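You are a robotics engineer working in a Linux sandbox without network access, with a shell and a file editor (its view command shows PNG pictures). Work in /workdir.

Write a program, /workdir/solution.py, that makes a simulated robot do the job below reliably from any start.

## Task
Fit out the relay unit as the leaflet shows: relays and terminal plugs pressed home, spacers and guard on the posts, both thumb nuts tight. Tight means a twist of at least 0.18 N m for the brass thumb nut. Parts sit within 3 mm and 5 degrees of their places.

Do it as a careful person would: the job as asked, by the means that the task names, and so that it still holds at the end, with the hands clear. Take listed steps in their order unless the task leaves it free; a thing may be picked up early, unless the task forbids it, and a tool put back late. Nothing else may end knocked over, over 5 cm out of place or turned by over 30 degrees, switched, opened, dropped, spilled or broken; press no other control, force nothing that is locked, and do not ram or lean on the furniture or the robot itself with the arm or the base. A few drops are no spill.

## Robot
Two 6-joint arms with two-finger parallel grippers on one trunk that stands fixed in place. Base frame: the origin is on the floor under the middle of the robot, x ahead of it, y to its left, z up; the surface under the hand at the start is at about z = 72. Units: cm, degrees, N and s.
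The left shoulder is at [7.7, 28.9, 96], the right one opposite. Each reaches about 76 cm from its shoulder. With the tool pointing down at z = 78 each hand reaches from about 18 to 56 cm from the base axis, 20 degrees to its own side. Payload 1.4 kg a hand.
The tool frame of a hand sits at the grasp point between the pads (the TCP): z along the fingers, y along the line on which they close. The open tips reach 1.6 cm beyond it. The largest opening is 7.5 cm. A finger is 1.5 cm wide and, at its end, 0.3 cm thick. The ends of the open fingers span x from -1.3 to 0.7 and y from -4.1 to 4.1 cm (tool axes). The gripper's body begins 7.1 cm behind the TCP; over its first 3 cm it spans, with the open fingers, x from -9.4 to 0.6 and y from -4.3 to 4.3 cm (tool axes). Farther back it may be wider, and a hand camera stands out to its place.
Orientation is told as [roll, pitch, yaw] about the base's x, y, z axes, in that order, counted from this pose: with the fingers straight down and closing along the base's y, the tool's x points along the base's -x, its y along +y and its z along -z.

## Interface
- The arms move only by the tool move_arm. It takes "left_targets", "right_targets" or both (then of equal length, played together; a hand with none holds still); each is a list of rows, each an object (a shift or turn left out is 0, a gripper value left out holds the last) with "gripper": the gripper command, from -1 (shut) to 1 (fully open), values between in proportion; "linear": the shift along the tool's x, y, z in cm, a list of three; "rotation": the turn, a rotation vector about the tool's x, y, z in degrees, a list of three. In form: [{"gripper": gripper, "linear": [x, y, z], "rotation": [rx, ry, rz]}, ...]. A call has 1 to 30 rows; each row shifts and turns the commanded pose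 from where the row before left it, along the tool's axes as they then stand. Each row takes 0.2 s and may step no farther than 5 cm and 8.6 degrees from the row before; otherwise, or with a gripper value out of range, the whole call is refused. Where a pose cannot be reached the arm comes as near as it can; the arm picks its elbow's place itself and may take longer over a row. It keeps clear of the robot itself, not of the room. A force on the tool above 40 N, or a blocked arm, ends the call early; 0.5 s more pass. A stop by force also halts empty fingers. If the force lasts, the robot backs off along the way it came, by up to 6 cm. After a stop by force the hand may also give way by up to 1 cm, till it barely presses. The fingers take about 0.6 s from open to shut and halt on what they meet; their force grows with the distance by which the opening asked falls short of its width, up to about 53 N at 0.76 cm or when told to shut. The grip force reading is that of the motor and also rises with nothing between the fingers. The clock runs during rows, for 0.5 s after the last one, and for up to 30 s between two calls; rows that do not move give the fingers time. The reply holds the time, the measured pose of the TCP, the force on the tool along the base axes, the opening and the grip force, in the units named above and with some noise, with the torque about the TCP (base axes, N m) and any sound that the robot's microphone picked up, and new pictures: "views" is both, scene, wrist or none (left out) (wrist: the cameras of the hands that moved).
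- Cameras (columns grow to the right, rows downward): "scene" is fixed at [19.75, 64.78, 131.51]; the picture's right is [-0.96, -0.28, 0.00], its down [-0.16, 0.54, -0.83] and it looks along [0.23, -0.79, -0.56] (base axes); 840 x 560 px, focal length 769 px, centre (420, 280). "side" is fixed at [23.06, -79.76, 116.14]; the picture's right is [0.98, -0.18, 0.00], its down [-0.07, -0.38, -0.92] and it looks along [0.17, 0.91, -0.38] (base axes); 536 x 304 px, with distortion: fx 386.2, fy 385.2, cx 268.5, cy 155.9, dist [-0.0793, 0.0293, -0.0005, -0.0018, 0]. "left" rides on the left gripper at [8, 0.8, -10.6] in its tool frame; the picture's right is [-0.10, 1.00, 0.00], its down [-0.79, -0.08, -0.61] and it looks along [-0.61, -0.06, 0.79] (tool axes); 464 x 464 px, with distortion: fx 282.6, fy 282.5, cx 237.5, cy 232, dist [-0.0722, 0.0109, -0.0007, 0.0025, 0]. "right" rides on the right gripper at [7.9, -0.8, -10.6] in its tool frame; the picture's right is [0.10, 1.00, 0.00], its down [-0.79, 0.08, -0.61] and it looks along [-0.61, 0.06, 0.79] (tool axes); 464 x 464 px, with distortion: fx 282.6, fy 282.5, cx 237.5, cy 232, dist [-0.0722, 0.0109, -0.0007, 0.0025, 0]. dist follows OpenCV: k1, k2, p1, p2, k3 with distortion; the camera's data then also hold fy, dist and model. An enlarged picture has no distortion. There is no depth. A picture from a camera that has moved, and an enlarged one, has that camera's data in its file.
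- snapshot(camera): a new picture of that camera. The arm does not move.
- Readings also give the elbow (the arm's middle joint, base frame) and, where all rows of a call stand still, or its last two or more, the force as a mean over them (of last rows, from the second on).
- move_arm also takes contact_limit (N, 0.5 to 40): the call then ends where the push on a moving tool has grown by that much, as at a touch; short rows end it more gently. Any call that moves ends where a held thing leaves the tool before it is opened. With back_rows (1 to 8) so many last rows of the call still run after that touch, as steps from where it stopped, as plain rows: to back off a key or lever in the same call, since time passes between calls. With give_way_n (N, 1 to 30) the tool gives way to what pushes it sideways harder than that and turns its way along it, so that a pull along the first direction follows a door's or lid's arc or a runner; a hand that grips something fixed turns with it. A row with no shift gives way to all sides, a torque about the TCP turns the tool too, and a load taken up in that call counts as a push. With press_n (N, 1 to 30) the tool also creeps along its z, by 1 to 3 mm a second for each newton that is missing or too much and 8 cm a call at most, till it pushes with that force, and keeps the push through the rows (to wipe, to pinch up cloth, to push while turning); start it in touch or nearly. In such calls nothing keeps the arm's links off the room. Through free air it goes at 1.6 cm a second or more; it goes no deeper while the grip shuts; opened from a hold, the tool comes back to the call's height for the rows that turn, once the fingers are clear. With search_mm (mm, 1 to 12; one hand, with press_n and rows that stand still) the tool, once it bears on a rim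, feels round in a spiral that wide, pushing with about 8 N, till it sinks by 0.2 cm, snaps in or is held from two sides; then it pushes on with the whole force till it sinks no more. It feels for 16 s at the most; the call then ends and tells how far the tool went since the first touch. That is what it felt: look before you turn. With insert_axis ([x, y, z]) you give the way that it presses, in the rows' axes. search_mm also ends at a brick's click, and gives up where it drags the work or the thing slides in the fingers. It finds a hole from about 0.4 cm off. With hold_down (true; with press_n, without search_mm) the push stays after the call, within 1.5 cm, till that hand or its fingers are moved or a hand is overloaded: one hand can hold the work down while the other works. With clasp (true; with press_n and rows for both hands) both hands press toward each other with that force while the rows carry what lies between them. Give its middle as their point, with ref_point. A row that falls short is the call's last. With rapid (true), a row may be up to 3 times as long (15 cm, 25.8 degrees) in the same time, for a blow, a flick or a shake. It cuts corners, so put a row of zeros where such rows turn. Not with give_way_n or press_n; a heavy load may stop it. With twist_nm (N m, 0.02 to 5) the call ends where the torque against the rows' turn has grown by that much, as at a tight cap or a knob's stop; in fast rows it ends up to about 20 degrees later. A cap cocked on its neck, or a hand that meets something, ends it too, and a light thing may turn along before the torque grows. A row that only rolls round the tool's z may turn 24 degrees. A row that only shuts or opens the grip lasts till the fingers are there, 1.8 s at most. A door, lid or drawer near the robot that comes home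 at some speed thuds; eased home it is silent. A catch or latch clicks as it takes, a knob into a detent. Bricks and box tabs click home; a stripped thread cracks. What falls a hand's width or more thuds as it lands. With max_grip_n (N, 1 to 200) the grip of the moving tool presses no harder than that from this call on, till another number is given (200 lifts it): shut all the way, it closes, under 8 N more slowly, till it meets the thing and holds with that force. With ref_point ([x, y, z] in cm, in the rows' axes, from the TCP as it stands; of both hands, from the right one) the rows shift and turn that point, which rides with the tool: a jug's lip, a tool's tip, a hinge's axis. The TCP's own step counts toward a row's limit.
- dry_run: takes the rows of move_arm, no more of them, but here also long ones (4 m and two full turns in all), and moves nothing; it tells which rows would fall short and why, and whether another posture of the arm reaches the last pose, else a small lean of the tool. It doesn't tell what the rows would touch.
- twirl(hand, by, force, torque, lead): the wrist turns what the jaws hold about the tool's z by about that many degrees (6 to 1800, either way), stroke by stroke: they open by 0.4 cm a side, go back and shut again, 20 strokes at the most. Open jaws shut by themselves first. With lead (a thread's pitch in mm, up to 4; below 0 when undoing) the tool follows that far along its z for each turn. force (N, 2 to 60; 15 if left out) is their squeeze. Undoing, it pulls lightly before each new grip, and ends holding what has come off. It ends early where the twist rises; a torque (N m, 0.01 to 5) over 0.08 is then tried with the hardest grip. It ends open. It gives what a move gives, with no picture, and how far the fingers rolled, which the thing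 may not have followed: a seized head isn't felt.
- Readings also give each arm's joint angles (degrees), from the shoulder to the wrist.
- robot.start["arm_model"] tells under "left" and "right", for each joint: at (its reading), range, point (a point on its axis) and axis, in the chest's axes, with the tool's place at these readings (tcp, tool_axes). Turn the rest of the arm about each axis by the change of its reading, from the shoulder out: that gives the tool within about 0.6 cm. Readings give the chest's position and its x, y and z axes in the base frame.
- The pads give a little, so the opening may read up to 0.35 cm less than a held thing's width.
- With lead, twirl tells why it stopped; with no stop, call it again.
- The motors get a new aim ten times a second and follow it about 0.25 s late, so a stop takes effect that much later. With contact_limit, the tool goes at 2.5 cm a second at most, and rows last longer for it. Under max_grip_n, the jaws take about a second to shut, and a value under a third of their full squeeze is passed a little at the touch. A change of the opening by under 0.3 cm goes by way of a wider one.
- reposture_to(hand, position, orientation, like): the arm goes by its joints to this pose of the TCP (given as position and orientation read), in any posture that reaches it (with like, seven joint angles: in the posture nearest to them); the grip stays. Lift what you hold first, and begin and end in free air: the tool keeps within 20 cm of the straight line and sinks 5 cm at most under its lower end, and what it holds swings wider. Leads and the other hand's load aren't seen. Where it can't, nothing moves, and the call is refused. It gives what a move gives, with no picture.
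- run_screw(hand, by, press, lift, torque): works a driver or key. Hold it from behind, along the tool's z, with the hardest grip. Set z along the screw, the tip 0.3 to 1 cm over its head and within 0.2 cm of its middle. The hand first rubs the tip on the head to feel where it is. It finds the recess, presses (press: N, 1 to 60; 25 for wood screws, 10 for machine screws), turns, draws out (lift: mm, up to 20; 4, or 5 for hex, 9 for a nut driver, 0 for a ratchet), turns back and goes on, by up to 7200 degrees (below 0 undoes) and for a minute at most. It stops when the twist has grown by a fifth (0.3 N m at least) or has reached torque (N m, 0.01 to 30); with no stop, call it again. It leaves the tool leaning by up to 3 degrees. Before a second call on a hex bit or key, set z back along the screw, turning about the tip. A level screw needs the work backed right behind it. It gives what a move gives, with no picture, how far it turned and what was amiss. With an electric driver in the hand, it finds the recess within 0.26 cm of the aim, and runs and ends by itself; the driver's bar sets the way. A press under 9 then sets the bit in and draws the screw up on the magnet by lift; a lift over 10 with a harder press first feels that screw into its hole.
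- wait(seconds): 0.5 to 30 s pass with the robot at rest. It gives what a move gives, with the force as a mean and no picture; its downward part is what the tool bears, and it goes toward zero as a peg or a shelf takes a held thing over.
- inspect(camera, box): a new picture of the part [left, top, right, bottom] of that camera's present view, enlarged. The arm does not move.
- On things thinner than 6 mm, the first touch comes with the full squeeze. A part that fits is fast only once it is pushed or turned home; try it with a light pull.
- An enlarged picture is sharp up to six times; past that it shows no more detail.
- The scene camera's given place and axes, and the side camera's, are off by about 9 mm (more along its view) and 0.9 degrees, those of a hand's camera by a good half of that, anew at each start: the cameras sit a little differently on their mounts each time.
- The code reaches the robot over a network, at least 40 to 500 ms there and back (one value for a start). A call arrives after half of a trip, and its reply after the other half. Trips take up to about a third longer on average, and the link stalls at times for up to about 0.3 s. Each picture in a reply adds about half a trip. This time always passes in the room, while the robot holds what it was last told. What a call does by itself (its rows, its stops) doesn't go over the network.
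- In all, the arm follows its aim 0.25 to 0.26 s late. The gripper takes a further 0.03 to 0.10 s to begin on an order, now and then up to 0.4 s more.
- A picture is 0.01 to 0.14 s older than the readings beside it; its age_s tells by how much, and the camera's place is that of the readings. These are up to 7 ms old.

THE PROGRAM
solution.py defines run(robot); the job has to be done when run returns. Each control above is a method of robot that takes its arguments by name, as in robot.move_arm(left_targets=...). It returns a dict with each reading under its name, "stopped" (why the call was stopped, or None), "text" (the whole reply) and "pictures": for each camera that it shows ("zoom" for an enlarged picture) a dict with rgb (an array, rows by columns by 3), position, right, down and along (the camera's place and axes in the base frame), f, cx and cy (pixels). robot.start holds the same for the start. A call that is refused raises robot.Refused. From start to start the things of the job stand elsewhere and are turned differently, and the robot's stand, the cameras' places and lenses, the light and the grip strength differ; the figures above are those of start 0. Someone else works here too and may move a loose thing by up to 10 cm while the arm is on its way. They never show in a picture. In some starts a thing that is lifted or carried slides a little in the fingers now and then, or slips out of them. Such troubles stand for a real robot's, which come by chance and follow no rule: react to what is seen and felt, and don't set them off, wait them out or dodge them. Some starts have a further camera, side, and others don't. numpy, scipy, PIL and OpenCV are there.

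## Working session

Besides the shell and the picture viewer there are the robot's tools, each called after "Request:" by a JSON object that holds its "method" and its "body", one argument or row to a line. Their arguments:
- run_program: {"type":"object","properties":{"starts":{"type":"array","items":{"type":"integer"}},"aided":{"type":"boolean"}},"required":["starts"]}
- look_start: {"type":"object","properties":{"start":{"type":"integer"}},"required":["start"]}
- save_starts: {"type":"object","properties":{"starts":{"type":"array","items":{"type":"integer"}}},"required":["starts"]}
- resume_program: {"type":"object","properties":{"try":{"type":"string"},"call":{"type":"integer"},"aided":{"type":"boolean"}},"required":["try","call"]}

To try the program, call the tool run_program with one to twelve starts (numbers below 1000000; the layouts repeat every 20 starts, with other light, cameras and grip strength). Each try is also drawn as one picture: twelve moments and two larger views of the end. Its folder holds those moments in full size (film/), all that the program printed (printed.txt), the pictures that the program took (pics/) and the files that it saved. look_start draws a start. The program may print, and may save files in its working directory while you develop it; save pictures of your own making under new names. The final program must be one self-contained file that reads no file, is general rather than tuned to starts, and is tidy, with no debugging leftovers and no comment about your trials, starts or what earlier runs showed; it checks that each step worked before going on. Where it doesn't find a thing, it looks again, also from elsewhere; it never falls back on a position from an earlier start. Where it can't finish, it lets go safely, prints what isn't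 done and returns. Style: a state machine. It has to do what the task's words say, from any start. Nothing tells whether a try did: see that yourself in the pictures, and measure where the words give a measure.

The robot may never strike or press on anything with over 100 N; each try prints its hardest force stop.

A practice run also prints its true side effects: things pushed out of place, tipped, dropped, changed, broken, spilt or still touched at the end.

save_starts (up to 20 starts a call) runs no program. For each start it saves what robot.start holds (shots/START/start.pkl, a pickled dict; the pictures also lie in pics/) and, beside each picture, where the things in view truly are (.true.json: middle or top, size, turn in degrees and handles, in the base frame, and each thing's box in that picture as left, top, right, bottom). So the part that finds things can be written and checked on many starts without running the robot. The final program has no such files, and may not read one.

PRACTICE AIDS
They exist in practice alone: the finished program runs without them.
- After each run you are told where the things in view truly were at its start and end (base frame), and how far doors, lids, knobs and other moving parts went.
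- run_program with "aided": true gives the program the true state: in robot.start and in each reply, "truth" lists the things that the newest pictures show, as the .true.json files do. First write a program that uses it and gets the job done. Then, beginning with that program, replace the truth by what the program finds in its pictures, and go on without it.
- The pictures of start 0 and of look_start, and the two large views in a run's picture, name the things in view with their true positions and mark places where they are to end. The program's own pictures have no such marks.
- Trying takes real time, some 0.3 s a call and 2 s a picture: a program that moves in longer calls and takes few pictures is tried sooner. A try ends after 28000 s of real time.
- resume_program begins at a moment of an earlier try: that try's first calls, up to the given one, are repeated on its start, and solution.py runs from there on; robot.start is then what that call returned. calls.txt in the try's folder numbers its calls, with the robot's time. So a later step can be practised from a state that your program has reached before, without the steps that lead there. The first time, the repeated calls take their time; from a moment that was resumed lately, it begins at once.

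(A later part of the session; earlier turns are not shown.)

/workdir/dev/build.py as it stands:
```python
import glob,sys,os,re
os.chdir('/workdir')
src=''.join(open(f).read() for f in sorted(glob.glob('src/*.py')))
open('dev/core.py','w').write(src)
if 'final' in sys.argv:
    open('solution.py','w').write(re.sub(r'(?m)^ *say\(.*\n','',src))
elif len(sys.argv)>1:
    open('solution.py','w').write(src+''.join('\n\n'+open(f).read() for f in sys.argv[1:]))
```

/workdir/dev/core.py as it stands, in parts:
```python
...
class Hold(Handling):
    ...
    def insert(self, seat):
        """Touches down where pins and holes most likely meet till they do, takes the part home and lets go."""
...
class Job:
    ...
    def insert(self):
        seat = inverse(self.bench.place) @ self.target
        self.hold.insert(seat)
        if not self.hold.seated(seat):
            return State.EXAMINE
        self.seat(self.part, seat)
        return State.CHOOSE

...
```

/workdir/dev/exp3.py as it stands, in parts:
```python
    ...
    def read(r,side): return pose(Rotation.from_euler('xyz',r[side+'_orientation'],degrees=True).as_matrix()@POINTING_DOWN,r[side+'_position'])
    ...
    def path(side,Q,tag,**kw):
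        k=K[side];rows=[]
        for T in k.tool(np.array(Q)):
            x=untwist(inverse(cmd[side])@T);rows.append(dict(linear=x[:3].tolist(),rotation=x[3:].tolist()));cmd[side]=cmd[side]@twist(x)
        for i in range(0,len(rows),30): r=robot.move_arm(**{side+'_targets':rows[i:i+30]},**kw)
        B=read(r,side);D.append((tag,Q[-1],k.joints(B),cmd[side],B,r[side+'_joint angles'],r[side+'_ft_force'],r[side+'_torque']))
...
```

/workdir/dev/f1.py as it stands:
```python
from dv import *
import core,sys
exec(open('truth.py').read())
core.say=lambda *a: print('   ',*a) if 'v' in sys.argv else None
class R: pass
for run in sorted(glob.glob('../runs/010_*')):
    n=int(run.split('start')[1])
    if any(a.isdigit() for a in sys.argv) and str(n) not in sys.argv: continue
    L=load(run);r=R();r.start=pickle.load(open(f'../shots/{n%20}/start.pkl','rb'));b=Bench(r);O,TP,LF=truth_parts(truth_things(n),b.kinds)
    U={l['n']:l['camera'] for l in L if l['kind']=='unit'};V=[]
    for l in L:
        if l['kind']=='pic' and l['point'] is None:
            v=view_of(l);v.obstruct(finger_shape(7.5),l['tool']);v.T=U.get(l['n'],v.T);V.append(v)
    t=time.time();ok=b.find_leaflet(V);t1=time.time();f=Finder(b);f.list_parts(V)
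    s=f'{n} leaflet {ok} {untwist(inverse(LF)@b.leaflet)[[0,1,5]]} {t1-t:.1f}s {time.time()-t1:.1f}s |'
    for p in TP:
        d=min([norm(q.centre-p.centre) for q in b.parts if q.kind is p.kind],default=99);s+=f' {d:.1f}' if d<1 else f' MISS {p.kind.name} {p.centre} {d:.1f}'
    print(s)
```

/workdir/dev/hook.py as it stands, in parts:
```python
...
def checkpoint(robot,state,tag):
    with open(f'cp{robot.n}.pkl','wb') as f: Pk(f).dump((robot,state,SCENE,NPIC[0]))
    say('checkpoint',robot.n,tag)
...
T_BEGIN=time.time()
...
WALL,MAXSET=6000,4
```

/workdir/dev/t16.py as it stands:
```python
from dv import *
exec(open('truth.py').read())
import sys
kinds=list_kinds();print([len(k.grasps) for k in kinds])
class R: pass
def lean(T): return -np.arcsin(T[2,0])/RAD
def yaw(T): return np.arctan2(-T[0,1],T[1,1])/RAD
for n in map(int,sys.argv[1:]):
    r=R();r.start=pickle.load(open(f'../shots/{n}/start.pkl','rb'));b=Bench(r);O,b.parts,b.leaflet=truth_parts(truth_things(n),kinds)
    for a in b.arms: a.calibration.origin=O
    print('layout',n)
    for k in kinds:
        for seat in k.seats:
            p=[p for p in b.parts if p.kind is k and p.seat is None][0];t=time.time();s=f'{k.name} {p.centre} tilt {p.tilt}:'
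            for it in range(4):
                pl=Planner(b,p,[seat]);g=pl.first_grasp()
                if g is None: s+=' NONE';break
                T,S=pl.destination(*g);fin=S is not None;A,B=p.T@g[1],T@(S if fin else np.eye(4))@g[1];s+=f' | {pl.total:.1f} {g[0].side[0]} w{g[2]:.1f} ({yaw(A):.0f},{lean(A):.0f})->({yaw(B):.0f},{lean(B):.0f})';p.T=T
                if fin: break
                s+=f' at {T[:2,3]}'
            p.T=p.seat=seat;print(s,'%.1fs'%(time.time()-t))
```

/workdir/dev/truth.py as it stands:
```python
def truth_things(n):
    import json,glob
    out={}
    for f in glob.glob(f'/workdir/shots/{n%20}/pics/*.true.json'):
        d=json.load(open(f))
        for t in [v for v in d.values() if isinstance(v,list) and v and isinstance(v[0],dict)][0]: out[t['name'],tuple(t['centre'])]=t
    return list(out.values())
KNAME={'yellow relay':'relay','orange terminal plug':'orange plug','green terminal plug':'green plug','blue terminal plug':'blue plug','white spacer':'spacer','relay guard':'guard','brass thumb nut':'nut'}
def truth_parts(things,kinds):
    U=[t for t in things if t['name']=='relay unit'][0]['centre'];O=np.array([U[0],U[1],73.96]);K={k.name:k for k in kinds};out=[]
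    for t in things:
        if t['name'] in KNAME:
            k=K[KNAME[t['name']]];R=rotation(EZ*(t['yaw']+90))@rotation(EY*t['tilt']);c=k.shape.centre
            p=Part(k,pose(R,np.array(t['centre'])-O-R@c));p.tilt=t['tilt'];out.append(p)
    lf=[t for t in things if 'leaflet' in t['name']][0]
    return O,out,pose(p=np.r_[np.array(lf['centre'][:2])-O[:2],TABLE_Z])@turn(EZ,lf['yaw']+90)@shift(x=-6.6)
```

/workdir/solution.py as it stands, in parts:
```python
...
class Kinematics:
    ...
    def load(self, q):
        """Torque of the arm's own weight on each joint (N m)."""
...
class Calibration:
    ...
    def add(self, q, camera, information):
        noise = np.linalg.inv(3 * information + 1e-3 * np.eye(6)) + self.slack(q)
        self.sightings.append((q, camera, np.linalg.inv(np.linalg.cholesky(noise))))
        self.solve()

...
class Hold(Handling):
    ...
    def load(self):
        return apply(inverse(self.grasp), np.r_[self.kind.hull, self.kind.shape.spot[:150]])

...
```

Request:
{"method": "run_program", "body": {
  "starts": [121,122,123,124,126,128,129,131,132,134,135,138]
}}

```text
start 121: the program crashed; ended at 0 s after 0 calls; force stops 0; side effects: none; picture: runs/018_start121/film.png
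truly, at the start (base frame, cm): white spacer middle [29.1, -7.8, 74.4], turned 57.0 degrees; white spacer middle [31.0, 20.9, 74.4], turned -119.0 degrees; relay guard middle [37.1, -7.4, 73.7], turned -88.0 degrees; yellow relay middle [32.6, 10.0, 75.0], turned -121.0 degrees; yellow relay middle [57.6, 1.9, 73.0], turned 160.0 degrees; yellow relay middle [47.8, -14.7, 75.0], turned -131.0 degrees; orange terminal plug middle [29.7, -1.3, 72.7], turned 104.0 degrees; green terminal plug middle [51.5, 13.2, 73.9], turned -141.0 degrees; blue terminal plug middle [43.0, 13.4, 73.9], turned -89.0 degrees; brass thumb nut middle [58.4, -28.1, 72.6], turned -1.0 degrees; brass thumb nut middle [46.6, -26.6, 72.6], turned -1.0 degrees; relay unit middle [48.7, -0.3, 76.7], turned -90.0 degrees; relay unit leaflet middle [66.9, -2.8, 86.5], turned -90.0 degrees
truly, at the end (base frame, cm): white spacer middle [29.1, -7.8, 74.4], turned 57.0 degrees; white spacer middle [31.0, 20.9, 74.4], turned -119.0 degrees; relay guard middle [37.1, -7.4, 73.7], turned -88.0 degrees; yellow relay middle [32.6, 10.0, 75.0], turned -121.0 degrees; yellow relay middle [57.6, 1.9, 73.0], turned 160.0 degrees; yellow relay middle [47.8, -14.7, 75.0], turned -131.0 degrees; orange terminal plug middle [29.7, -1.3, 72.7], turned 104.0 degrees; green terminal plug middle [51.5, 13.2, 73.9], turned -141.0 degrees; blue terminal plug middle [43.0, 13.4, 73.9], turned -89.0 degrees; brass thumb nut middle [58.4, -28.1, 72.6], turned -1.0 degrees; brass thumb nut middle [46.6, -26.6, 72.6], turned -1.0 degrees; relay unit middle [48.7, -0.3, 76.7], turned -90.0 degrees; relay unit leaflet middle [66.9, -2.8, 86.5], turned -90.0 degrees
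Traceback (most recent call last):
  File "solution.py", line 2280, in <module>
    _mark=mark
          ^^^^
NameError: name 'mark' is not defined

start 122: the program crashed; ended at 0 s after 0 calls; force stops 0; side effects: none; picture: runs/018_start122/film.png
truly, at the start (base frame, cm): white spacer middle [34.9, 5.1, 75.3], turned 121.0 degrees; white spacer middle [38.0, 11.5, 75.3], turned -117.0 degrees; relay guard middle [32.8, -16.1, 74.3], turned -92.0 degrees; yellow relay middle [33.9, 0.6, 75.0], turned 132.0 degrees; yellow relay middle [41.9, 7.5, 75.0], turned 68.0 degrees; yellow relay middle [27.3, 9.1, 75.0], turned 95.0 degrees; orange terminal plug middle [46.3, 7.6, 73.9], turned 108.0 degrees; green terminal plug middle [33.2, 12.0, 73.9], turned 16.0 degrees; blue terminal plug middle [25.2, -19.1, 73.0], turned -94.0 degrees; brass thumb nut middle [59.2, -30.6, 72.6], turned 12.0 degrees; brass thumb nut middle [27.5, -0.6, 73.5], turned -134.0 degrees; relay unit middle [43.7, -5.3, 76.7], turned -90.0 degrees; relay unit leaflet middle [62.0, -4.6, 86.5], turned -89.0 degrees
truly, at the end (base frame, cm): white spacer middle [34.9, 5.1, 75.3], turned 121.0 degrees; white spacer middle [38.0, 11.5, 75.3], turned -117.0 degrees; relay guard middle [32.8, -16.1, 74.3], turned -92.0 degrees; yellow relay middle [33.9, 0.6, 75.0], turned 132.0 degrees; yellow relay middle [41.9, 7.5, 75.0], turned 68.0 degrees; yellow relay middle [27.3, 9.1, 75.0], turned 95.0 degrees; orange terminal plug middle [46.3, 7.6, 73.9], turned 108.0 degrees; green terminal plug middle [33.2, 12.0, 73.9], turned 16.0 degrees; blue terminal plug middle [25.2, -19.1, 73.0], turned -94.0 degrees; brass thumb nut middle [59.2, -30.6, 72.6],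 turned 12.0 degrees; brass thumb nut middle [27.5, -0.6, 73.5], turned -134.0 degrees; relay unit middle [43.7, -5.3, 76.7], turned -90.0 degrees; relay unit leaflet middle [62.0, -4.6, 86.5], turned -89.0 degrees
Traceback (most recent call last):
  File "solution.py", line 2280, in <module>
    _mark=mark
          ^^^^
NameError: name 'mark' is not defined

start 123: the program crashed; ended at 0 s after 0 calls; force stops 0; side effects: none; picture: runs/018_start123/film.png
truly, at the start (base frame, cm): white spacer middle [25.5, 9.0, 74.4], turned -120.0 degrees; white spacer middle [42.8, 10.6, 75.3], turned -60.0 degrees; relay guard middle [32.5, -22.3, 74.6], turned -89.0 degrees; yellow relay middle [55.1, 10.6, 73.3], turned -75.0 degrees; yellow relay middle [41.2, -21.4, 75.0], turned -98.0 degrees; yellow relay middle [48.1, -20.9, 75.0], turned 46.0 degrees; orange terminal plug middle [25.0, 3.1, 72.7], turned -108.0 degrees; green terminal plug middle [24.3, -15.1, 73.0], turned -14.0 degrees; blue terminal plug middle [27.1, -27.5, 73.9], turned 139.0 degrees; brass thumb nut middle [39.4, -32.3, 72.6], turned 170.0 degrees; brass thumb nut middle [31.9, -7.5, 73.5], turned 143.0 degrees; relay unit leaflet middle [61.4, -12.4, 86.5], turned -91.0 degrees; relay unit middle [43.7, -5.3, 76.7], turned -90.0 degrees
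truly, at the end (base frame, cm): white spacer middle [25.5, 9.0, 74.4], turned -120.0 degrees; white spacer middle [42.8, 10.6, 75.3], turned -60.0 degrees; relay guard middle [32.5, -22.3, 74.6], turned -89.0 degrees; yellow relay middle [55.1, 10.6, 73.3], turned -75.0 degrees; yellow relay middle [41.2, -21.4, 75.0], turned -98.0 degrees; yellow relay middle [48.1, -20.9, 75.0], turned 46.0 degrees; orange terminal plug middle [25.0, 3.1, 72.7], turned -108.0 degrees; green terminal plug middle [24.3, -15.1, 73.0], turned -14.0 degrees; blue terminal plug middle [27.1, -27.5, 73.9], turned 139.0 degrees; brass thumb nut middle [39.4, -32.3, 72.6], turned 170.0 degrees; brass thumb nut middle [31.9, -7.5, 73.5], turned 143.0 degrees; relay unit leaflet middle [61.4, -12.4, 86.5], turned -91.0 degrees; relay unit middle [43.7, -5.3, 76.7], turned -90.0 degrees
Traceback (most recent call last):
  File "solution.py", line 2280, in <module>
    _mark=mark
          ^^^^
NameError: name 'mark' is not defined

start 124: the program crashed; ended at 0 s after 0 calls; force stops 0; side effects: none; picture: runs/018_start124/film.png
truly, at the start (base frame, cm): white spacer middle [38.8, 5.3, 75.3], turned -152.0 degrees; white spacer middle [59.8, 25.5, 74.4], turned 66.0 degrees; relay guard middle [37.5, -12.3, 74.6], turned -89.0 degrees; yellow relay middle [37.4, 14.6, 75.0], turned 23.0 degrees; yellow relay middle [36.7, 9.5, 75.0], turned 10.0 degrees; yellow relay middle [37.7, 21.5, 75.0], turned -105.0 degrees; orange terminal plug middle [46.6, 19.3, 73.9], turned -49.0 degrees; green terminal plug middle [47.9, -21.4, 73.6], turned -73.0 degrees; blue terminal plug middle [44.5, -15.7, 73.9], turned 167.0 degrees; brass thumb nut middle [30.5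, 9.0, 72.8], turned 44.0 degrees; brass thumb nut middle [51.9, -12.9, 73.5], turned -159.0 degrees; relay unit middle [48.7, 4.7, 76.7], turned -90.0 degrees; relay unit leaflet middle [67.1, 0.3, 86.5], turned -91.0 degrees
truly, at the end (base frame, cm): white spacer middle [38.8, 5.3, 75.3], turned -152.0 degrees; white spacer middle [59.8, 25.5, 74.4], turned 66.0 degrees; relay guard middle [37.5, -12.3, 74.6], turned -89.0 degrees; yellow relay middle [37.4, 14.6, 75.0], turned 23.0 degrees; yellow relay middle [36.7, 9.5, 75.0], turned 10.0 degrees; yellow relay middle [37.7, 21.5, 75.0], turned -105.0 degrees; orange terminal plug middle [46.6, 19.3, 73.9], turned -49.0 degrees; green terminal plug middle [47.9, -21.4, 73.6], turned -73.0 degrees; blue terminal plug middle [44.5, -15.7, 73.9], turned 167.0 degrees; brass thumb nut middle [30.5, 9.0, 72.8], turned 44.0 degrees; brass thumb nut middle [51.9, -12.9, 73.5], turned -159.0 degrees; relay unit middle [48.7, 4.7, 76.7], turned -90.0 degrees; relay unit leaflet middle [67.1, 0.3, 86.5], turned -91.0 degrees
Traceback (most recent call last):
  File "solution.py", line 2280, in <module>
    _mark=mark
          ^^^^
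NameError: name 'mark' is not defined

start 126: the program crashed; ended at 0 s after 0 calls; force stops 0; side effects: none; picture: runs/018_start126/film.png
truly, at the start (base frame, cm): white spacer middle [55.4, 10.0, 75.3], turned 168.0 degrees; white spacer middle [45.6, 5.2, 75.3], turned -131.0 degrees; relay guard middle [43.0, -19.2, 74.6], turned -96.0 degrees; yellow relay middle [63.3, 10.1, 73.3], turned 92.0 degrees; yellow relay middle [45.2, 9.8, 75.0], turned 115.0 degrees; yellow relay middle [55.6, -29.4, 75.0], turned -103.0 degrees; orange terminal plug middle [45.8, 17.6, 73.0], turned -35.0 degrees; green terminal plug middle [40.3, 6.5, 73.9], turned -17.0 degrees; blue terminal plug middle [53.6, -23.8, 73.9], turned -52.0 degrees; brass thumb nut middle [37.9, -1.8, 73.5], turned -166.0 degrees; brass thumb nut middle [36.7, -10.3, 73.5], turned 132.0 degrees; relay unit middle [53.7, -5.3, 76.7], turned -90.0 degrees
truly, at the end (base frame, cm): white spacer middle [55.4, 10.0, 75.3], turned 168.0 degrees; white spacer middle [45.6, 5.2, 75.3], turned -131.0 degrees; relay guard middle [43.0, -19.2, 74.6], turned -96.0 degrees; yellow relay middle [63.3, 10.1, 73.3], turned 92.0 degrees; yellow relay middle [45.2, 9.8, 75.0], turned 115.0 degrees; yellow relay middle [55.6, -29.4, 75.0], turned -103.0 degrees; orange terminal plug middle [45.8, 17.6, 73.0], turned -35.0 degrees; green terminal plug middle [40.3, 6.5, 73.9], turned -17.0 degrees; blue terminal plug middle [53.6, -23.8, 73.9], turned -52.0 degrees; brass thumb nut middle [37.9, -1.8, 73.5], turned -166.0 degrees; brass thumb nut middle [36.7, -10.3, 73.5], turned 132.0 degrees; relay unit middle [53.7, -5.3, 76.7], turned -90.0 degrees
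Traceback (most recent call last):
  File "solution.py", line 2280, in <module>
    _mark=mark
          ^^^^
NameError: name 'mark' is not defined

start 128: the program crashed; ended at 0 s after 0 calls; force stops 0; side effects: none; picture: runs/018_start128/film.png
truly, at the start (base frame, cm): white spacer middle [48.2, -15.1, 75.3], turned -171.0 degrees; white spacer middle [45.7, 21.0, 74.4], turned -17.0 degrees; relay guard middle [42.5, -17.3, 74.6], turned -89.0 degrees; yellow relay middle [55.1, 14.1, 75.0], turned 41.0 degrees; yellow relay middle [41.3, -4.5, 75.0], turned -40.0 degrees; yellow relay middle [45.2, 7.2, 75.0], turned 6.0 degrees; orange terminal plug middle [42.6, 1.1, 73.9], turned -84.0 degrees; green terminal plug middle [53.7, -26.2, 73.6], turned 141.0 degrees; blue terminal plug middle [34.1, -12.6, 72.7], turned 86.0 degrees; brass thumb nut middle [61.4, -16.6, 72.8], turned 44.0 degrees; brass thumb nut middle [38.2, 13.8, 73.5], turned -67.0 degrees
truly, at the end (base frame, cm): white spacer middle [48.2, -15.1, 75.3], turned -171.0 degrees; white spacer middle [45.7, 21.0, 74.4], turned -17.0 degrees; relay guard middle [42.5, -17.3, 74.6], turned -89.0 degrees; yellow relay middle [55.1, 14.1, 75.0], turned 41.0 degrees; yellow relay middle [41.3, -4.5, 75.0], turned -40.0 degrees; yellow relay middle [45.2, 7.2, 75.0], turned 6.0 degrees; orange terminal plug middle [42.6, 1.1, 73.9], turned -84.0 degrees; green terminal plug middle [53.7, -26.2, 73.6], turned 141.0 degrees; blue terminal plug middle [34.1, -12.6, 72.7], turned 86.0 degrees; brass thumb nut middle [61.4, -16.6, 72.8], turned 44.0 degrees; brass thumb nut middle [38.2, 13.8, 73.5], turned -67.0 degrees
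Traceback (most recent call last):
  File "solution.py", line 2280, in <module>
    _mark=mark
          ^^^^
NameError: name 'mark' is not defined

start 129: the program crashed; ended at 0 s after 0 calls; force stops 0; side effects: none; picture: runs/018_start129/film.png
truly, at the start (base frame, cm): white spacer middle [30.2, -4.5, 74.4], turned -147.0 degrees; white spacer middle [35.0, 0.0, 75.3], turned 37.0 degrees; relay guard middle [36.8, -12.3, 74.6], turned -87.0 degrees; yellow relay middle [47.9, 26.3, 74.1], turned 177.0 degrees; yellow relay middle [34.9, 16.1, 75.0], turned -67.0 degrees; yellow relay middle [57.8, 20.8, 73.3], turned 117.0 degrees; orange terminal plug middle [44.5, -8.6, 73.9], turned -94.0 degrees; green terminal plug middle [52.5, 26.6, 72.7], turned -177.0 degrees; blue terminal plug middle [43.8, 20.3, 73.9], turned -64.0 degrees; brass thumb nut middle [28.8, 4.2, 72.6], turned -63.0 degrees; brass thumb nut middle [49.5, -23.4, 72.6], turned -168.0 degrees; relay unit middle [48.7, 4.7, 76.7], turned -90.0 degrees; relay unit leaflet middle [66.6, 2.5, 86.5], turned -91.0 degrees
truly, at the end (base frame, cm): white spacer middle [30.2, -4.5, 74.4], turned -147.0 degrees; white spacer middle [35.0, 0.0, 75.3], turned 37.0 degrees; relay guard middle [36.8, -12.3, 74.6], turned -87.0 degrees; yellow relay middle [47.9, 26.3, 74.1], turned 177.0 degrees; yellow relay middle [34.9, 16.1, 75.0], turned -67.0 degrees; yellow relay middle [57.8, 20.8, 73.3], turned 117.0 degrees; orange terminal plug middle [44.5, -8.6, 73.9], turned -94.0 degrees; green terminal plug middle [52.5, 26.6, 72.7], turned -177.0 degrees; blue terminal plug middle [43.8, 20.3, 73.9], turned -64.0 degrees; brass thumb nut middle [28.8, 4.2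, 72.6], turned -63.0 degrees; brass thumb nut middle [49.5, -23.4, 72.6], turned -168.0 degrees; relay unit middle [48.7, 4.7, 76.7], turned -90.0 degrees; relay unit leaflet middle [66.6, 2.5, 86.5], turned -91.0 degrees
Traceback (most recent call last):
  File "solution.py", line 2280, in <module>
    _mark=mark
          ^^^^
NameError: name 'mark' is not defined

start 131: the program crashed; ended at 0 s after 0 calls; force stops 0; side effects: none; picture: runs/018_start131/film.png
truly, at the start (base frame, cm): white spacer middle [58.3, 26.4, 74.4], turned 13.0 degrees; white spacer middle [39.0, -15.8, 75.3], turned 55.0 degrees; relay guard middle [32.5, -12.3, 74.6], turned -89.0 degrees; yellow relay middle [34.5, 1.1, 75.0], turned 51.0 degrees; yellow relay middle [23.8, 0.5, 74.1], turned 177.0 degrees; yellow relay middle [39.0, 18.3, 75.0], turned 45.0 degrees; orange terminal plug middle [43.0, -10.8, 73.9], turned 175.0 degrees; green terminal plug middle [26.8, -19.8, 73.9], turned 137.0 degrees; blue terminal plug middle [25.3, 16.5, 73.5], turned 125.0 degrees; brass thumb nut middle [51.3, -8.6, 73.0], turned 30.0 degrees; brass thumb nut middle [32.9, 10.9, 73.5], turned -131.0 degrees; relay unit middle [43.7, 4.7, 76.7], turned -90.0 degrees; relay unit leaflet middle [61.9, 2.2, 86.5], turned -90.0 degrees
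truly, at the end (base frame, cm): white spacer middle [58.3, 26.4, 74.4], turned 13.0 degrees; white spacer middle [39.0, -15.8, 75.3], turned 55.0 degrees; relay guard middle [32.5, -12.3, 74.6], turned -89.0 degrees; yellow relay middle [34.5, 1.1, 75.0], turned 51.0 degrees; yellow relay middle [23.8, 0.5, 74.1], turned 177.0 degrees; yellow relay middle [39.0, 18.3, 75.0], turned 45.0 degrees; orange terminal plug middle [43.0, -10.8, 73.9], turned 175.0 degrees; green terminal plug middle [26.8, -19.8, 73.9], turned 137.0 degrees; blue terminal plug middle [25.3, 16.5, 73.5], turned 125.0 degrees; brass thumb nut middle [51.3, -8.6, 73.0], turned 30.0 degrees; brass thumb nut middle [32.9, 10.9, 73.5], turned -131.0 degrees; relay unit middle [43.7, 4.7, 76.7], turned -90.0 degrees; relay unit leaflet middle [61.9, 2.2, 86.5], turned -90.0 degrees
Traceback (most recent call last):
  File "solution.py", line 2280, in <module>
    _mark=mark
          ^^^^
NameError: name 'mark' is not defined

start 132: the program crashed; ended at 0 s after 0 calls; force stops 0; side effects: none; picture: runs/018_start132/film.png
truly, at the start (base frame, cm): white spacer middle [37.5, 5.6, 75.3], turned 132.0 degrees; white spacer middle [30.6, 17.8, 74.4], turned -117.0 degrees; relay guard middle [40.0, -14.9, 74.2], turned -90.0 degrees; yellow relay middle [48.8, -13.9, 75.0], turned 155.0 degrees; yellow relay middle [48.2, 15.1, 75.0], turned -66.0 degrees; yellow relay middle [54.5, 15.0, 75.0], turned 97.0 degrees; orange terminal plug middle [29.5, -12.9, 73.0], turned 19.0 degrees; green terminal plug middle [51.2, -22.0, 73.9], turned 114.0 degrees; blue terminal plug middle [54.2, -17.2, 73.9], turned -157.0 degrees; brass thumb nut middle [30.4, 5.0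, 72.8], turned 60.0 degrees; brass thumb nut middle [46.3, -28.1, 72.6], turned -150.0 degrees; relay unit middle [48.7, -0.3, 76.7], turned -90.0 degrees; relay unit leaflet middle [67.5, -5.9, 86.5], turned -91.0 degrees
truly, at the end (base frame, cm): white spacer middle [37.5, 5.6, 75.3], turned 132.0 degrees; white spacer middle [30.6, 17.8, 74.4], turned -117.0 degrees; relay guard middle [40.0, -14.9, 74.2], turned -90.0 degrees; yellow relay middle [48.8, -13.9, 75.0], turned 155.0 degrees; yellow relay middle [48.2, 15.1, 75.0], turned -66.0 degrees; yellow relay middle [54.5, 15.0, 75.0], turned 97.0 degrees; orange terminal plug middle [29.5, -12.9, 73.0], turned 19.0 degrees; green terminal plug middle [51.2, -22.0, 73.9], turned 114.0 degrees; blue terminal plug middle [54.2, -17.2, 73.9], turned -157.0 degrees; brass thumb nut middle [30.4, 5.0, 72.8], turned 60.0 degrees; brass thumb nut middle [46.3, -28.1, 72.6], turned -150.0 degrees; relay unit middle [48.7, -0.3, 76.7], turned -90.0 degrees; relay unit leaflet middle [67.5, -5.9, 86.5], turned -91.0 degrees
Traceback (most recent call last):
  File "solution.py", line 2280, in <module>
    _mark=mark
          ^^^^
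NameError: name 'mark' is not defined

start 134: the program crashed; ended at 0 s after 0 calls; force stops 0; side effects: none; picture: runs/018_start134/film.png
truly, at the start (base frame, cm): white spacer middle [52.3, 5.2, 75.3], turned 54.0 degrees; white spacer middle [43.7, 5.3, 75.3], turned 140.0 degrees; relay guard middle [41.9, -27.1, 74.6], turned -93.0 degrees; yellow relay middle [35.6, 12.0, 74.1], turned -155.0 degrees; yellow relay middle [44.0, 12.4, 74.1], turned -168.0 degrees; yellow relay middle [42.8, -2.7, 75.0], turned -121.0 degrees; orange terminal plug middle [34.8, 1.5, 73.0], turned -66.0 degrees; green terminal plug middle [53.4, -38.6, 73.0], turned -96.0 degrees; blue terminal plug middle [42.0, -15.0, 73.9], turned -117.0 degrees; brass thumb nut middle [35.2, -20.3, 72.6], turned 112.0 degrees; brass thumb nut middle [56.3, -30.8, 73.5], turned 162.0 degrees; relay unit middle [53.7, -10.3, 76.7], turned -90.0 degrees; relay unit leaflet middle [70.8, -14.5, 86.5], turned -87.0 degrees
truly, at the end (base frame, cm): white spacer middle [52.3, 5.2, 75.3], turned 54.0 degrees; white spacer middle [43.7, 5.3, 75.3], turned 140.0 degrees; relay guard middle [41.9, -27.1, 74.6], turned -93.0 degrees; yellow relay middle [35.6, 12.0, 74.1], turned -155.0 degrees; yellow relay middle [44.0, 12.4, 74.1], turned -168.0 degrees; yellow relay middle [42.8, -2.7, 75.0], turned -121.0 degrees; orange terminal plug middle [34.8, 1.5, 73.0], turned -66.0 degrees; green terminal plug middle [53.4, -38.6, 73.0], turned -96.0 degrees; blue terminal plug middle [42.0, -15.0, 73.9], turned -117.0 degrees; brass thumb nut middle [35.2, -20.3, 72.6], turned 112.0 degrees; brass thumb nut middle [56.3, -30.8, 73.5], turned 162.0 degrees; relay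 unit middle [53.7, -10.3, 76.7], turned -90.0 degrees; relay unit leaflet middle [70.8, -14.5, 86.5], turned -87.0 degrees
Traceback (most recent call last):
  File "solution.py", line 2280, in <module>
    _mark=mark
          ^^^^
NameError: name 'mark' is not defined

start 135: the program crashed; ended at 0 s after 0 calls; force stops 0; side effects: none; picture: runs/018_start135/film.png
truly, at the start (base frame, cm): white spacer middle [25.6, 1.0, 74.4], turned 29.0 degrees; white spacer middle [37.4, -23.1, 75.3], turned -65.0 degrees; relay guard middle [32.4, -24.3, 74.6], turned -85.0 degrees; yellow relay middle [31.5, -10.7, 75.0], turned -81.0 degrees; yellow relay middle [24.0, -15.0, 73.0], turned 174.0 degrees; yellow relay middle [33.0, -2.8, 75.0], turned -58.0 degrees; orange terminal plug middle [43.3, -23.3, 73.9], turned -84.0 degrees; green terminal plug middle [38.6, 4.5, 73.9], turned 85.0 degrees; blue terminal plug middle [31.3, 4.5, 73.9], turned 144.0 degrees; brass thumb nut middle [42.9, -36.3, 72.8], turned -91.0 degrees; brass thumb nut middle [39.4, -27.2, 73.5], turned 93.0 degrees; relay unit middle [43.7, -10.3, 76.7], turned -90.0 degrees; relay unit leaflet middle [58.7, -17.8, 86.5], turned -88.0 degrees
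truly, at the end (base frame, cm): white spacer middle [25.6, 1.0, 74.4], turned 29.0 degrees; white spacer middle [37.4, -23.1, 75.3], turned -65.0 degrees; relay guard middle [32.4, -24.3, 74.6], turned -85.0 degrees; yellow relay middle [31.5, -10.7, 75.0], turned -81.0 degrees; yellow relay middle [24.0, -15.0, 73.0], turned 174.0 degrees; yellow relay middle [33.0, -2.8, 75.0], turned -58.0 degrees; orange terminal plug middle [43.3, -23.3, 73.9], turned -84.0 degrees; green terminal plug middle [38.6, 4.5, 73.9], turned 85.0 degrees; blue terminal plug middle [31.3, 4.5, 73.9], turned 144.0 degrees; brass thumb nut middle [42.9, -36.3, 72.8], turned -91.0 degrees; brass thumb nut middle [39.4, -27.2, 73.5], turned 93.0 degrees; relay unit middle [43.7, -10.3, 76.7], turned -90.0 degrees; relay unit leaflet middle [58.7, -17.8, 86.5], turned -88.0 degrees
Traceback (most recent call last):
  File "solution.py", line 2280, in <module>
    _mark=mark
          ^^^^
NameError: name 'mark' is not defined

start 138: the program crashed; ended at 0 s after 0 calls; force stops 0; side effects: none; picture: runs/018_start138/film.png
truly, at the start (base frame, cm): white spacer middle [23.6, -1.5, 74.4], turned -141.0 degrees; white spacer middle [43.1, 20.5, 75.3], turned -154.0 degrees; relay guard middle [33.6, -11.7, 74.6], turned -90.0 degrees; yellow relay middle [52.7, 20.2, 73.3], turned 85.0 degrees; yellow relay middle [38.0, 22.0, 75.0], turned -16.0 degrees; yellow relay middle [24.4, 23.0, 73.4], turned -12.0 degrees; orange terminal plug middle [43.4, -7.9, 73.9], turned -88.0 degrees; green terminal plug middle [32.3, 8.5, 73.9], turned -178.0 degrees; blue terminal plug middle [43.0, -22.3, 73.0], turned 34.0 degrees; brass thumb nut middle [25.3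, 6.6, 73.2], turned 83.0 degrees; brass thumb nut middle [36.4, -24.6, 72.6], turned -163.0 degrees; relay unit middle [43.7, 4.7, 76.7], turned -90.0 degrees; relay unit leaflet middle [61.8, 0.9, 86.5], turned -92.0 degrees
truly, at the end (base frame, cm): white spacer middle [23.6, -1.5, 74.4], turned -141.0 degrees; white spacer middle [43.1, 20.5, 75.3], turned -154.0 degrees; relay guard middle [33.6, -11.7, 74.6], turned -90.0 degrees; yellow relay middle [52.7, 20.2, 73.3], turned 85.0 degrees; yellow relay middle [38.0, 22.0, 75.0], turned -16.0 degrees; yellow relay middle [24.4, 23.0, 73.4], turned -12.0 degrees; orange terminal plug middle [43.4, -7.9, 73.9], turned -88.0 degrees; green terminal plug middle [32.3, 8.5, 73.9], turned -178.0 degrees; blue terminal plug middle [43.0, -22.3, 73.0], turned 34.0 degrees; brass thumb nut middle [25.3, 6.6, 73.2], turned 83.0 degrees; brass thumb nut middle [36.4, -24.6, 72.6], turned -163.0 degrees; relay unit middle [43.7, 4.7, 76.7], turned -90.0 degrees; relay unit leaflet middle [61.8, 0.9, 86.5], turned -92.0 degrees
Traceback (most recent call last):
  File "solution.py", line 2280, in <module>
    _mark=mark
          ^^^^
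NameError: name 'mark' is not defined
```

```bash
cd /workdir; tail -22 dev/hook.py; echo ------; cat dev/main.py; echo -----; tail -22 runs/017_start5/solution.py 2>/dev/null | cut -c1-200
```

```text
    with open(f'cp{robot.n}.pkl','wb') as f: Pk(f).dump((robot,state,SCENE,NPIC[0]))
    say('checkpoint',robot.n,tag)
def restore(robot,path):
    c,state,sc,n=pickle.load(open(path,'rb'));c.__init__(robot,c.n);SCENE.update(sc);NPIC[0]=n;return c,state
def begin(robot):
    keep(kind='start',start={k:v for k,v in robot.start.items() if k!='pictures'})
    SCENE.update({k:{a:x for a,x in p.items() if a!='rgb'} for k,p in robot.start['pictures'].items()});return Counted(robot)

_send=Arm.send
def send_(self,rows,**o):
    g,l=self.goal,self.lead;ok=_send(self,rows,**o);r=self.reply
    keep(kind='move',side=self.side,rows=rows,options=o,goal=g,lead=l,q=self.q,F=r[self.side+'_ft_force'],M=r[self.side+'_torque'],ok=ok,width=self.width,heard=self.heard,clock=r['clock'],ff=r[self.side+'_finger_force'])
    return ok
Arm.send=send_
Space.__getstate__=lambda s:{'z':zlib.compress(pickle.dumps(s.__dict__),1)}
Space.__setstate__=lambda s,d:s.__dict__.update(pickle.loads(zlib.decompress(d['z'])))
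T_BEGIN=time.time()
_mark=mark
def mark(job,state):
    _mark(job,state)
    if time.time()-T_BEGIN>float(WALL) or job.setbacks>MAXSET: raise SystemExit('dev limit')
WALL,MAXSET=6000,4
------
def run(robot):
    import traceback
    try: Job(begin(robot)).run()
    except SystemExit: say('DEV LIMIT')
    except Exception: say(traceback.format_exc());raise
    say('cpu %.0f wall %.0f'%(time.process_time(),time.time()-T_BEGIN))
-----
def restore(robot,path):
    c,state,sc,n=pickle.load(open(path,'rb'));c.__init__(robot,c.n);SCENE.update(sc);NPIC[0]=n;return c,state
def begin(robot):
    keep(kind='start',start={k:v for k,v in robot.start.items() if k!='pictures'})
    SCENE.update({k:{a:x for a,x in p.items() if a!='rgb'} for k,p in robot.start['pictures'].items()});return Counted(robot)

_send=Arm.send
def send_(self,rows,**o):
    g,l=self.goal,self.lead;ok=_send(self,rows,**o);r=self.reply
    keep(kind='move',side=self.side,rows=rows,options=o,goal=g,lead=l,q=self.q,F=r[self.side+'_ft_force'],M=r[self.side+'_torque'],ok=ok,width=self.width,heard=self.heard,clock=r['clock'],ff=r[self.si
    return ok
Arm.send=send_
Space.__getstate__=lambda s:{'z':zlib.compress(pickle.dumps(s.__dict__),1)}
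Space.__setstate__=lambda s,d:s.__dict__.update(pickle.loads(zlib.decompress(d['z'])))


def mark(job,state):
    if state.name in('CHOOSE','SURVEY','INSERT','SCREW','RECOVER') and not os.environ.get('NOCP'): checkpoint(job.bench.robot,(job,state.name),state.name)
def run(robot):
    import traceback
    try: Job(begin(robot)).run()
    except Exception: say(traceback.format_exc());raise
```

```bash
cd /workdir; python3 - <<'E'
s=open('dev/hook.py').read()
i=s.index('T_BEGIN=time.time()')
s=s[:i]+'''T_BEGIN=time.time();WALL,MAXSET=6000,4
def mark(job,state):
    if state.name in('CHOOSE','SURVEY','INSERT','SCREW','RECOVER') and not os.environ.get('NOCP'): checkpoint(job.bench.robot,(job,state.name),state.name)
    if time.time()-T_BEGIN>WALL or job.setbacks>MAXSET: raise SystemExit('dev limit')
'''
open('dev/hook.py','w').write(s)
E
python3 dev/build.py dev/hook.py dev/main.py
cat > dev/smoke.sh <<'E'
# loads solution.py and runs it up to the first robot call
mkdir -p /tmp/smoke && cd /tmp/smoke && rm -f * && python3 - <<'P'
import runpy,pickle,ast,builtins
src=open('/workdir/solution.py').read()
g=runpy.run_path('/workdir/solution.py')
tree=ast.parse(src);defined=set(dir(builtins))
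for n in ast.walk(tree):
    if isinstance(n,ast.Name) and not isinstance(n.ctx,ast.Load): defined.add(n.id)
    if isinstance(n,(ast.FunctionDef,ast.ClassDef)): defined.add(n.name)
    if isinstance(n,ast.arg): defined.add(n.arg)
    if isinstance(n,ast.alias): defined.add((n.asname or n.name).split('.')[0])
    if isinstance(n,ast.ExceptHandler) and n.name: defined.add(n.name)
print('undefined',{n.id for n in ast.walk(tree) if isinstance(n,ast.Name) and n.id not in defined})
attrs={n.attr for n in ast.walk(tree) if isinstance(n,ast.Attribute) and not isinstance(n.ctx,ast.Load)}|defined
print('unknown attrs',{n.attr for n in ast.walk(tree) if isinstance(n,ast.Attribute) and isinstance(n.value,ast.Name) and n.value.id in('self','arm','bench','part','kind','view','hold','fit','shape') and n.attr not in attrs})
class Stop(BaseException): pass
class R:
    start=pickle.load(open('/workdir/shots/1/start.pkl','rb'))
    class Refused(Exception): pass
    def move_arm(s,**k): raise Stop
try: g['run'](R())
except Stop: print('reached first move')
P
E
bash dev/smoke.sh; rm -rf runs/018_*; free -m | head -2
```

```text
undefined set()
unknown attrs set()
reached first move
               total        used        free      shared  buff/cache   available
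Mem:            3987         402        3519          13         295        3584
```

```bash
cd /workdir/dev; cat > /tmp/mem.py <<'E'
import resource,runpy,sys
sys.path.insert(0,'.');sys.argv=sys.argv[1:]
runpy.run_path(sys.argv[0]);print('peak MB',resource.getrusage(resource.RUSAGE_SELF).ru_maxrss/1024)
E
python3 /tmp/mem.py t16.py 2 | tail -1; python3 /tmp/mem.py f1.py 100 | tail -1; ls -la --time-style=full-iso ../runs/010_start100 ../runs/010_start114 | grep -E 'solution|out.txt|log.pkl'; for d in ../runs/010_*; do stat -c '%n %w %y' $d/out.txt; done
```

```text
peak MB 189.54296875
peak MB 222.1328125
-rw-r--r--  1 agent agent 8424835 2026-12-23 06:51:18.562189086 +0000 log.pkl
-rw-r--r--  1 agent agent    2165 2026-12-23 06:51:17.890189061 +0000 out.txt
-rw-r--r--  1 agent agent   51680 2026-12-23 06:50:21.970180338 +0000 solution.py
-rw-r--r--  1 agent agent 9253198 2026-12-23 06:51:27.086189397 +0000 log.pkl
-rw-r--r--  1 agent agent    2152 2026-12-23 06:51:26.270189368 +0000 out.txt
-rw-r--r--  1 agent agent   51680 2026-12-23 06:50:27.273010572 +0000 solution.py
../runs/010_start100/out.txt 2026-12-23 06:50:22.638187042 +0000 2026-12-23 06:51:17.890189061 +0000
../runs/010_start101/out.txt 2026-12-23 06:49:53.666185983 +0000 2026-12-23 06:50:47.026187933 +0000
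../runs/010_start103/out.txt 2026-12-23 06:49:54.126186000 +0000 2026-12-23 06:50:47.882187965 +0000
../runs/010_start104/out.txt 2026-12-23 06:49:53.570185979 +0000 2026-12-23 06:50:56.702188287 +0000
../runs/010_start105/out.txt 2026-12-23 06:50:26.158187171 +0000 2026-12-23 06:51:24.826189315 +0000
../runs/010_start107/out.txt 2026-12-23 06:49:53.230185967 +0000 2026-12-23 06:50:48.538187988 +0000
../runs/010_start108/out.txt 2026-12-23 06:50:58.230188343 +0000 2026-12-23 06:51:13.824024277 +0000
../runs/010_start109/out.txt 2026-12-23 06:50:56.454188278 +0000 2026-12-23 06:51:47.258190135 +0000
../runs/010_start110/out.txt 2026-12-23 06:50:57.274188308 +0000 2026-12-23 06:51:44.562190036 +0000
../runs/010_start111/out.txt 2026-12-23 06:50:27.598187223 +0000 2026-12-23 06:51:22.066189214 +0000
../runs/010_start112/out.txt 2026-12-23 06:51:01.366188457 +0000 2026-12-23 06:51:49.866190230 +0000
../runs/010_start114/out.txt 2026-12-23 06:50:27.946187236 +0000 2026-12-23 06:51:26.270189368 +0000
```

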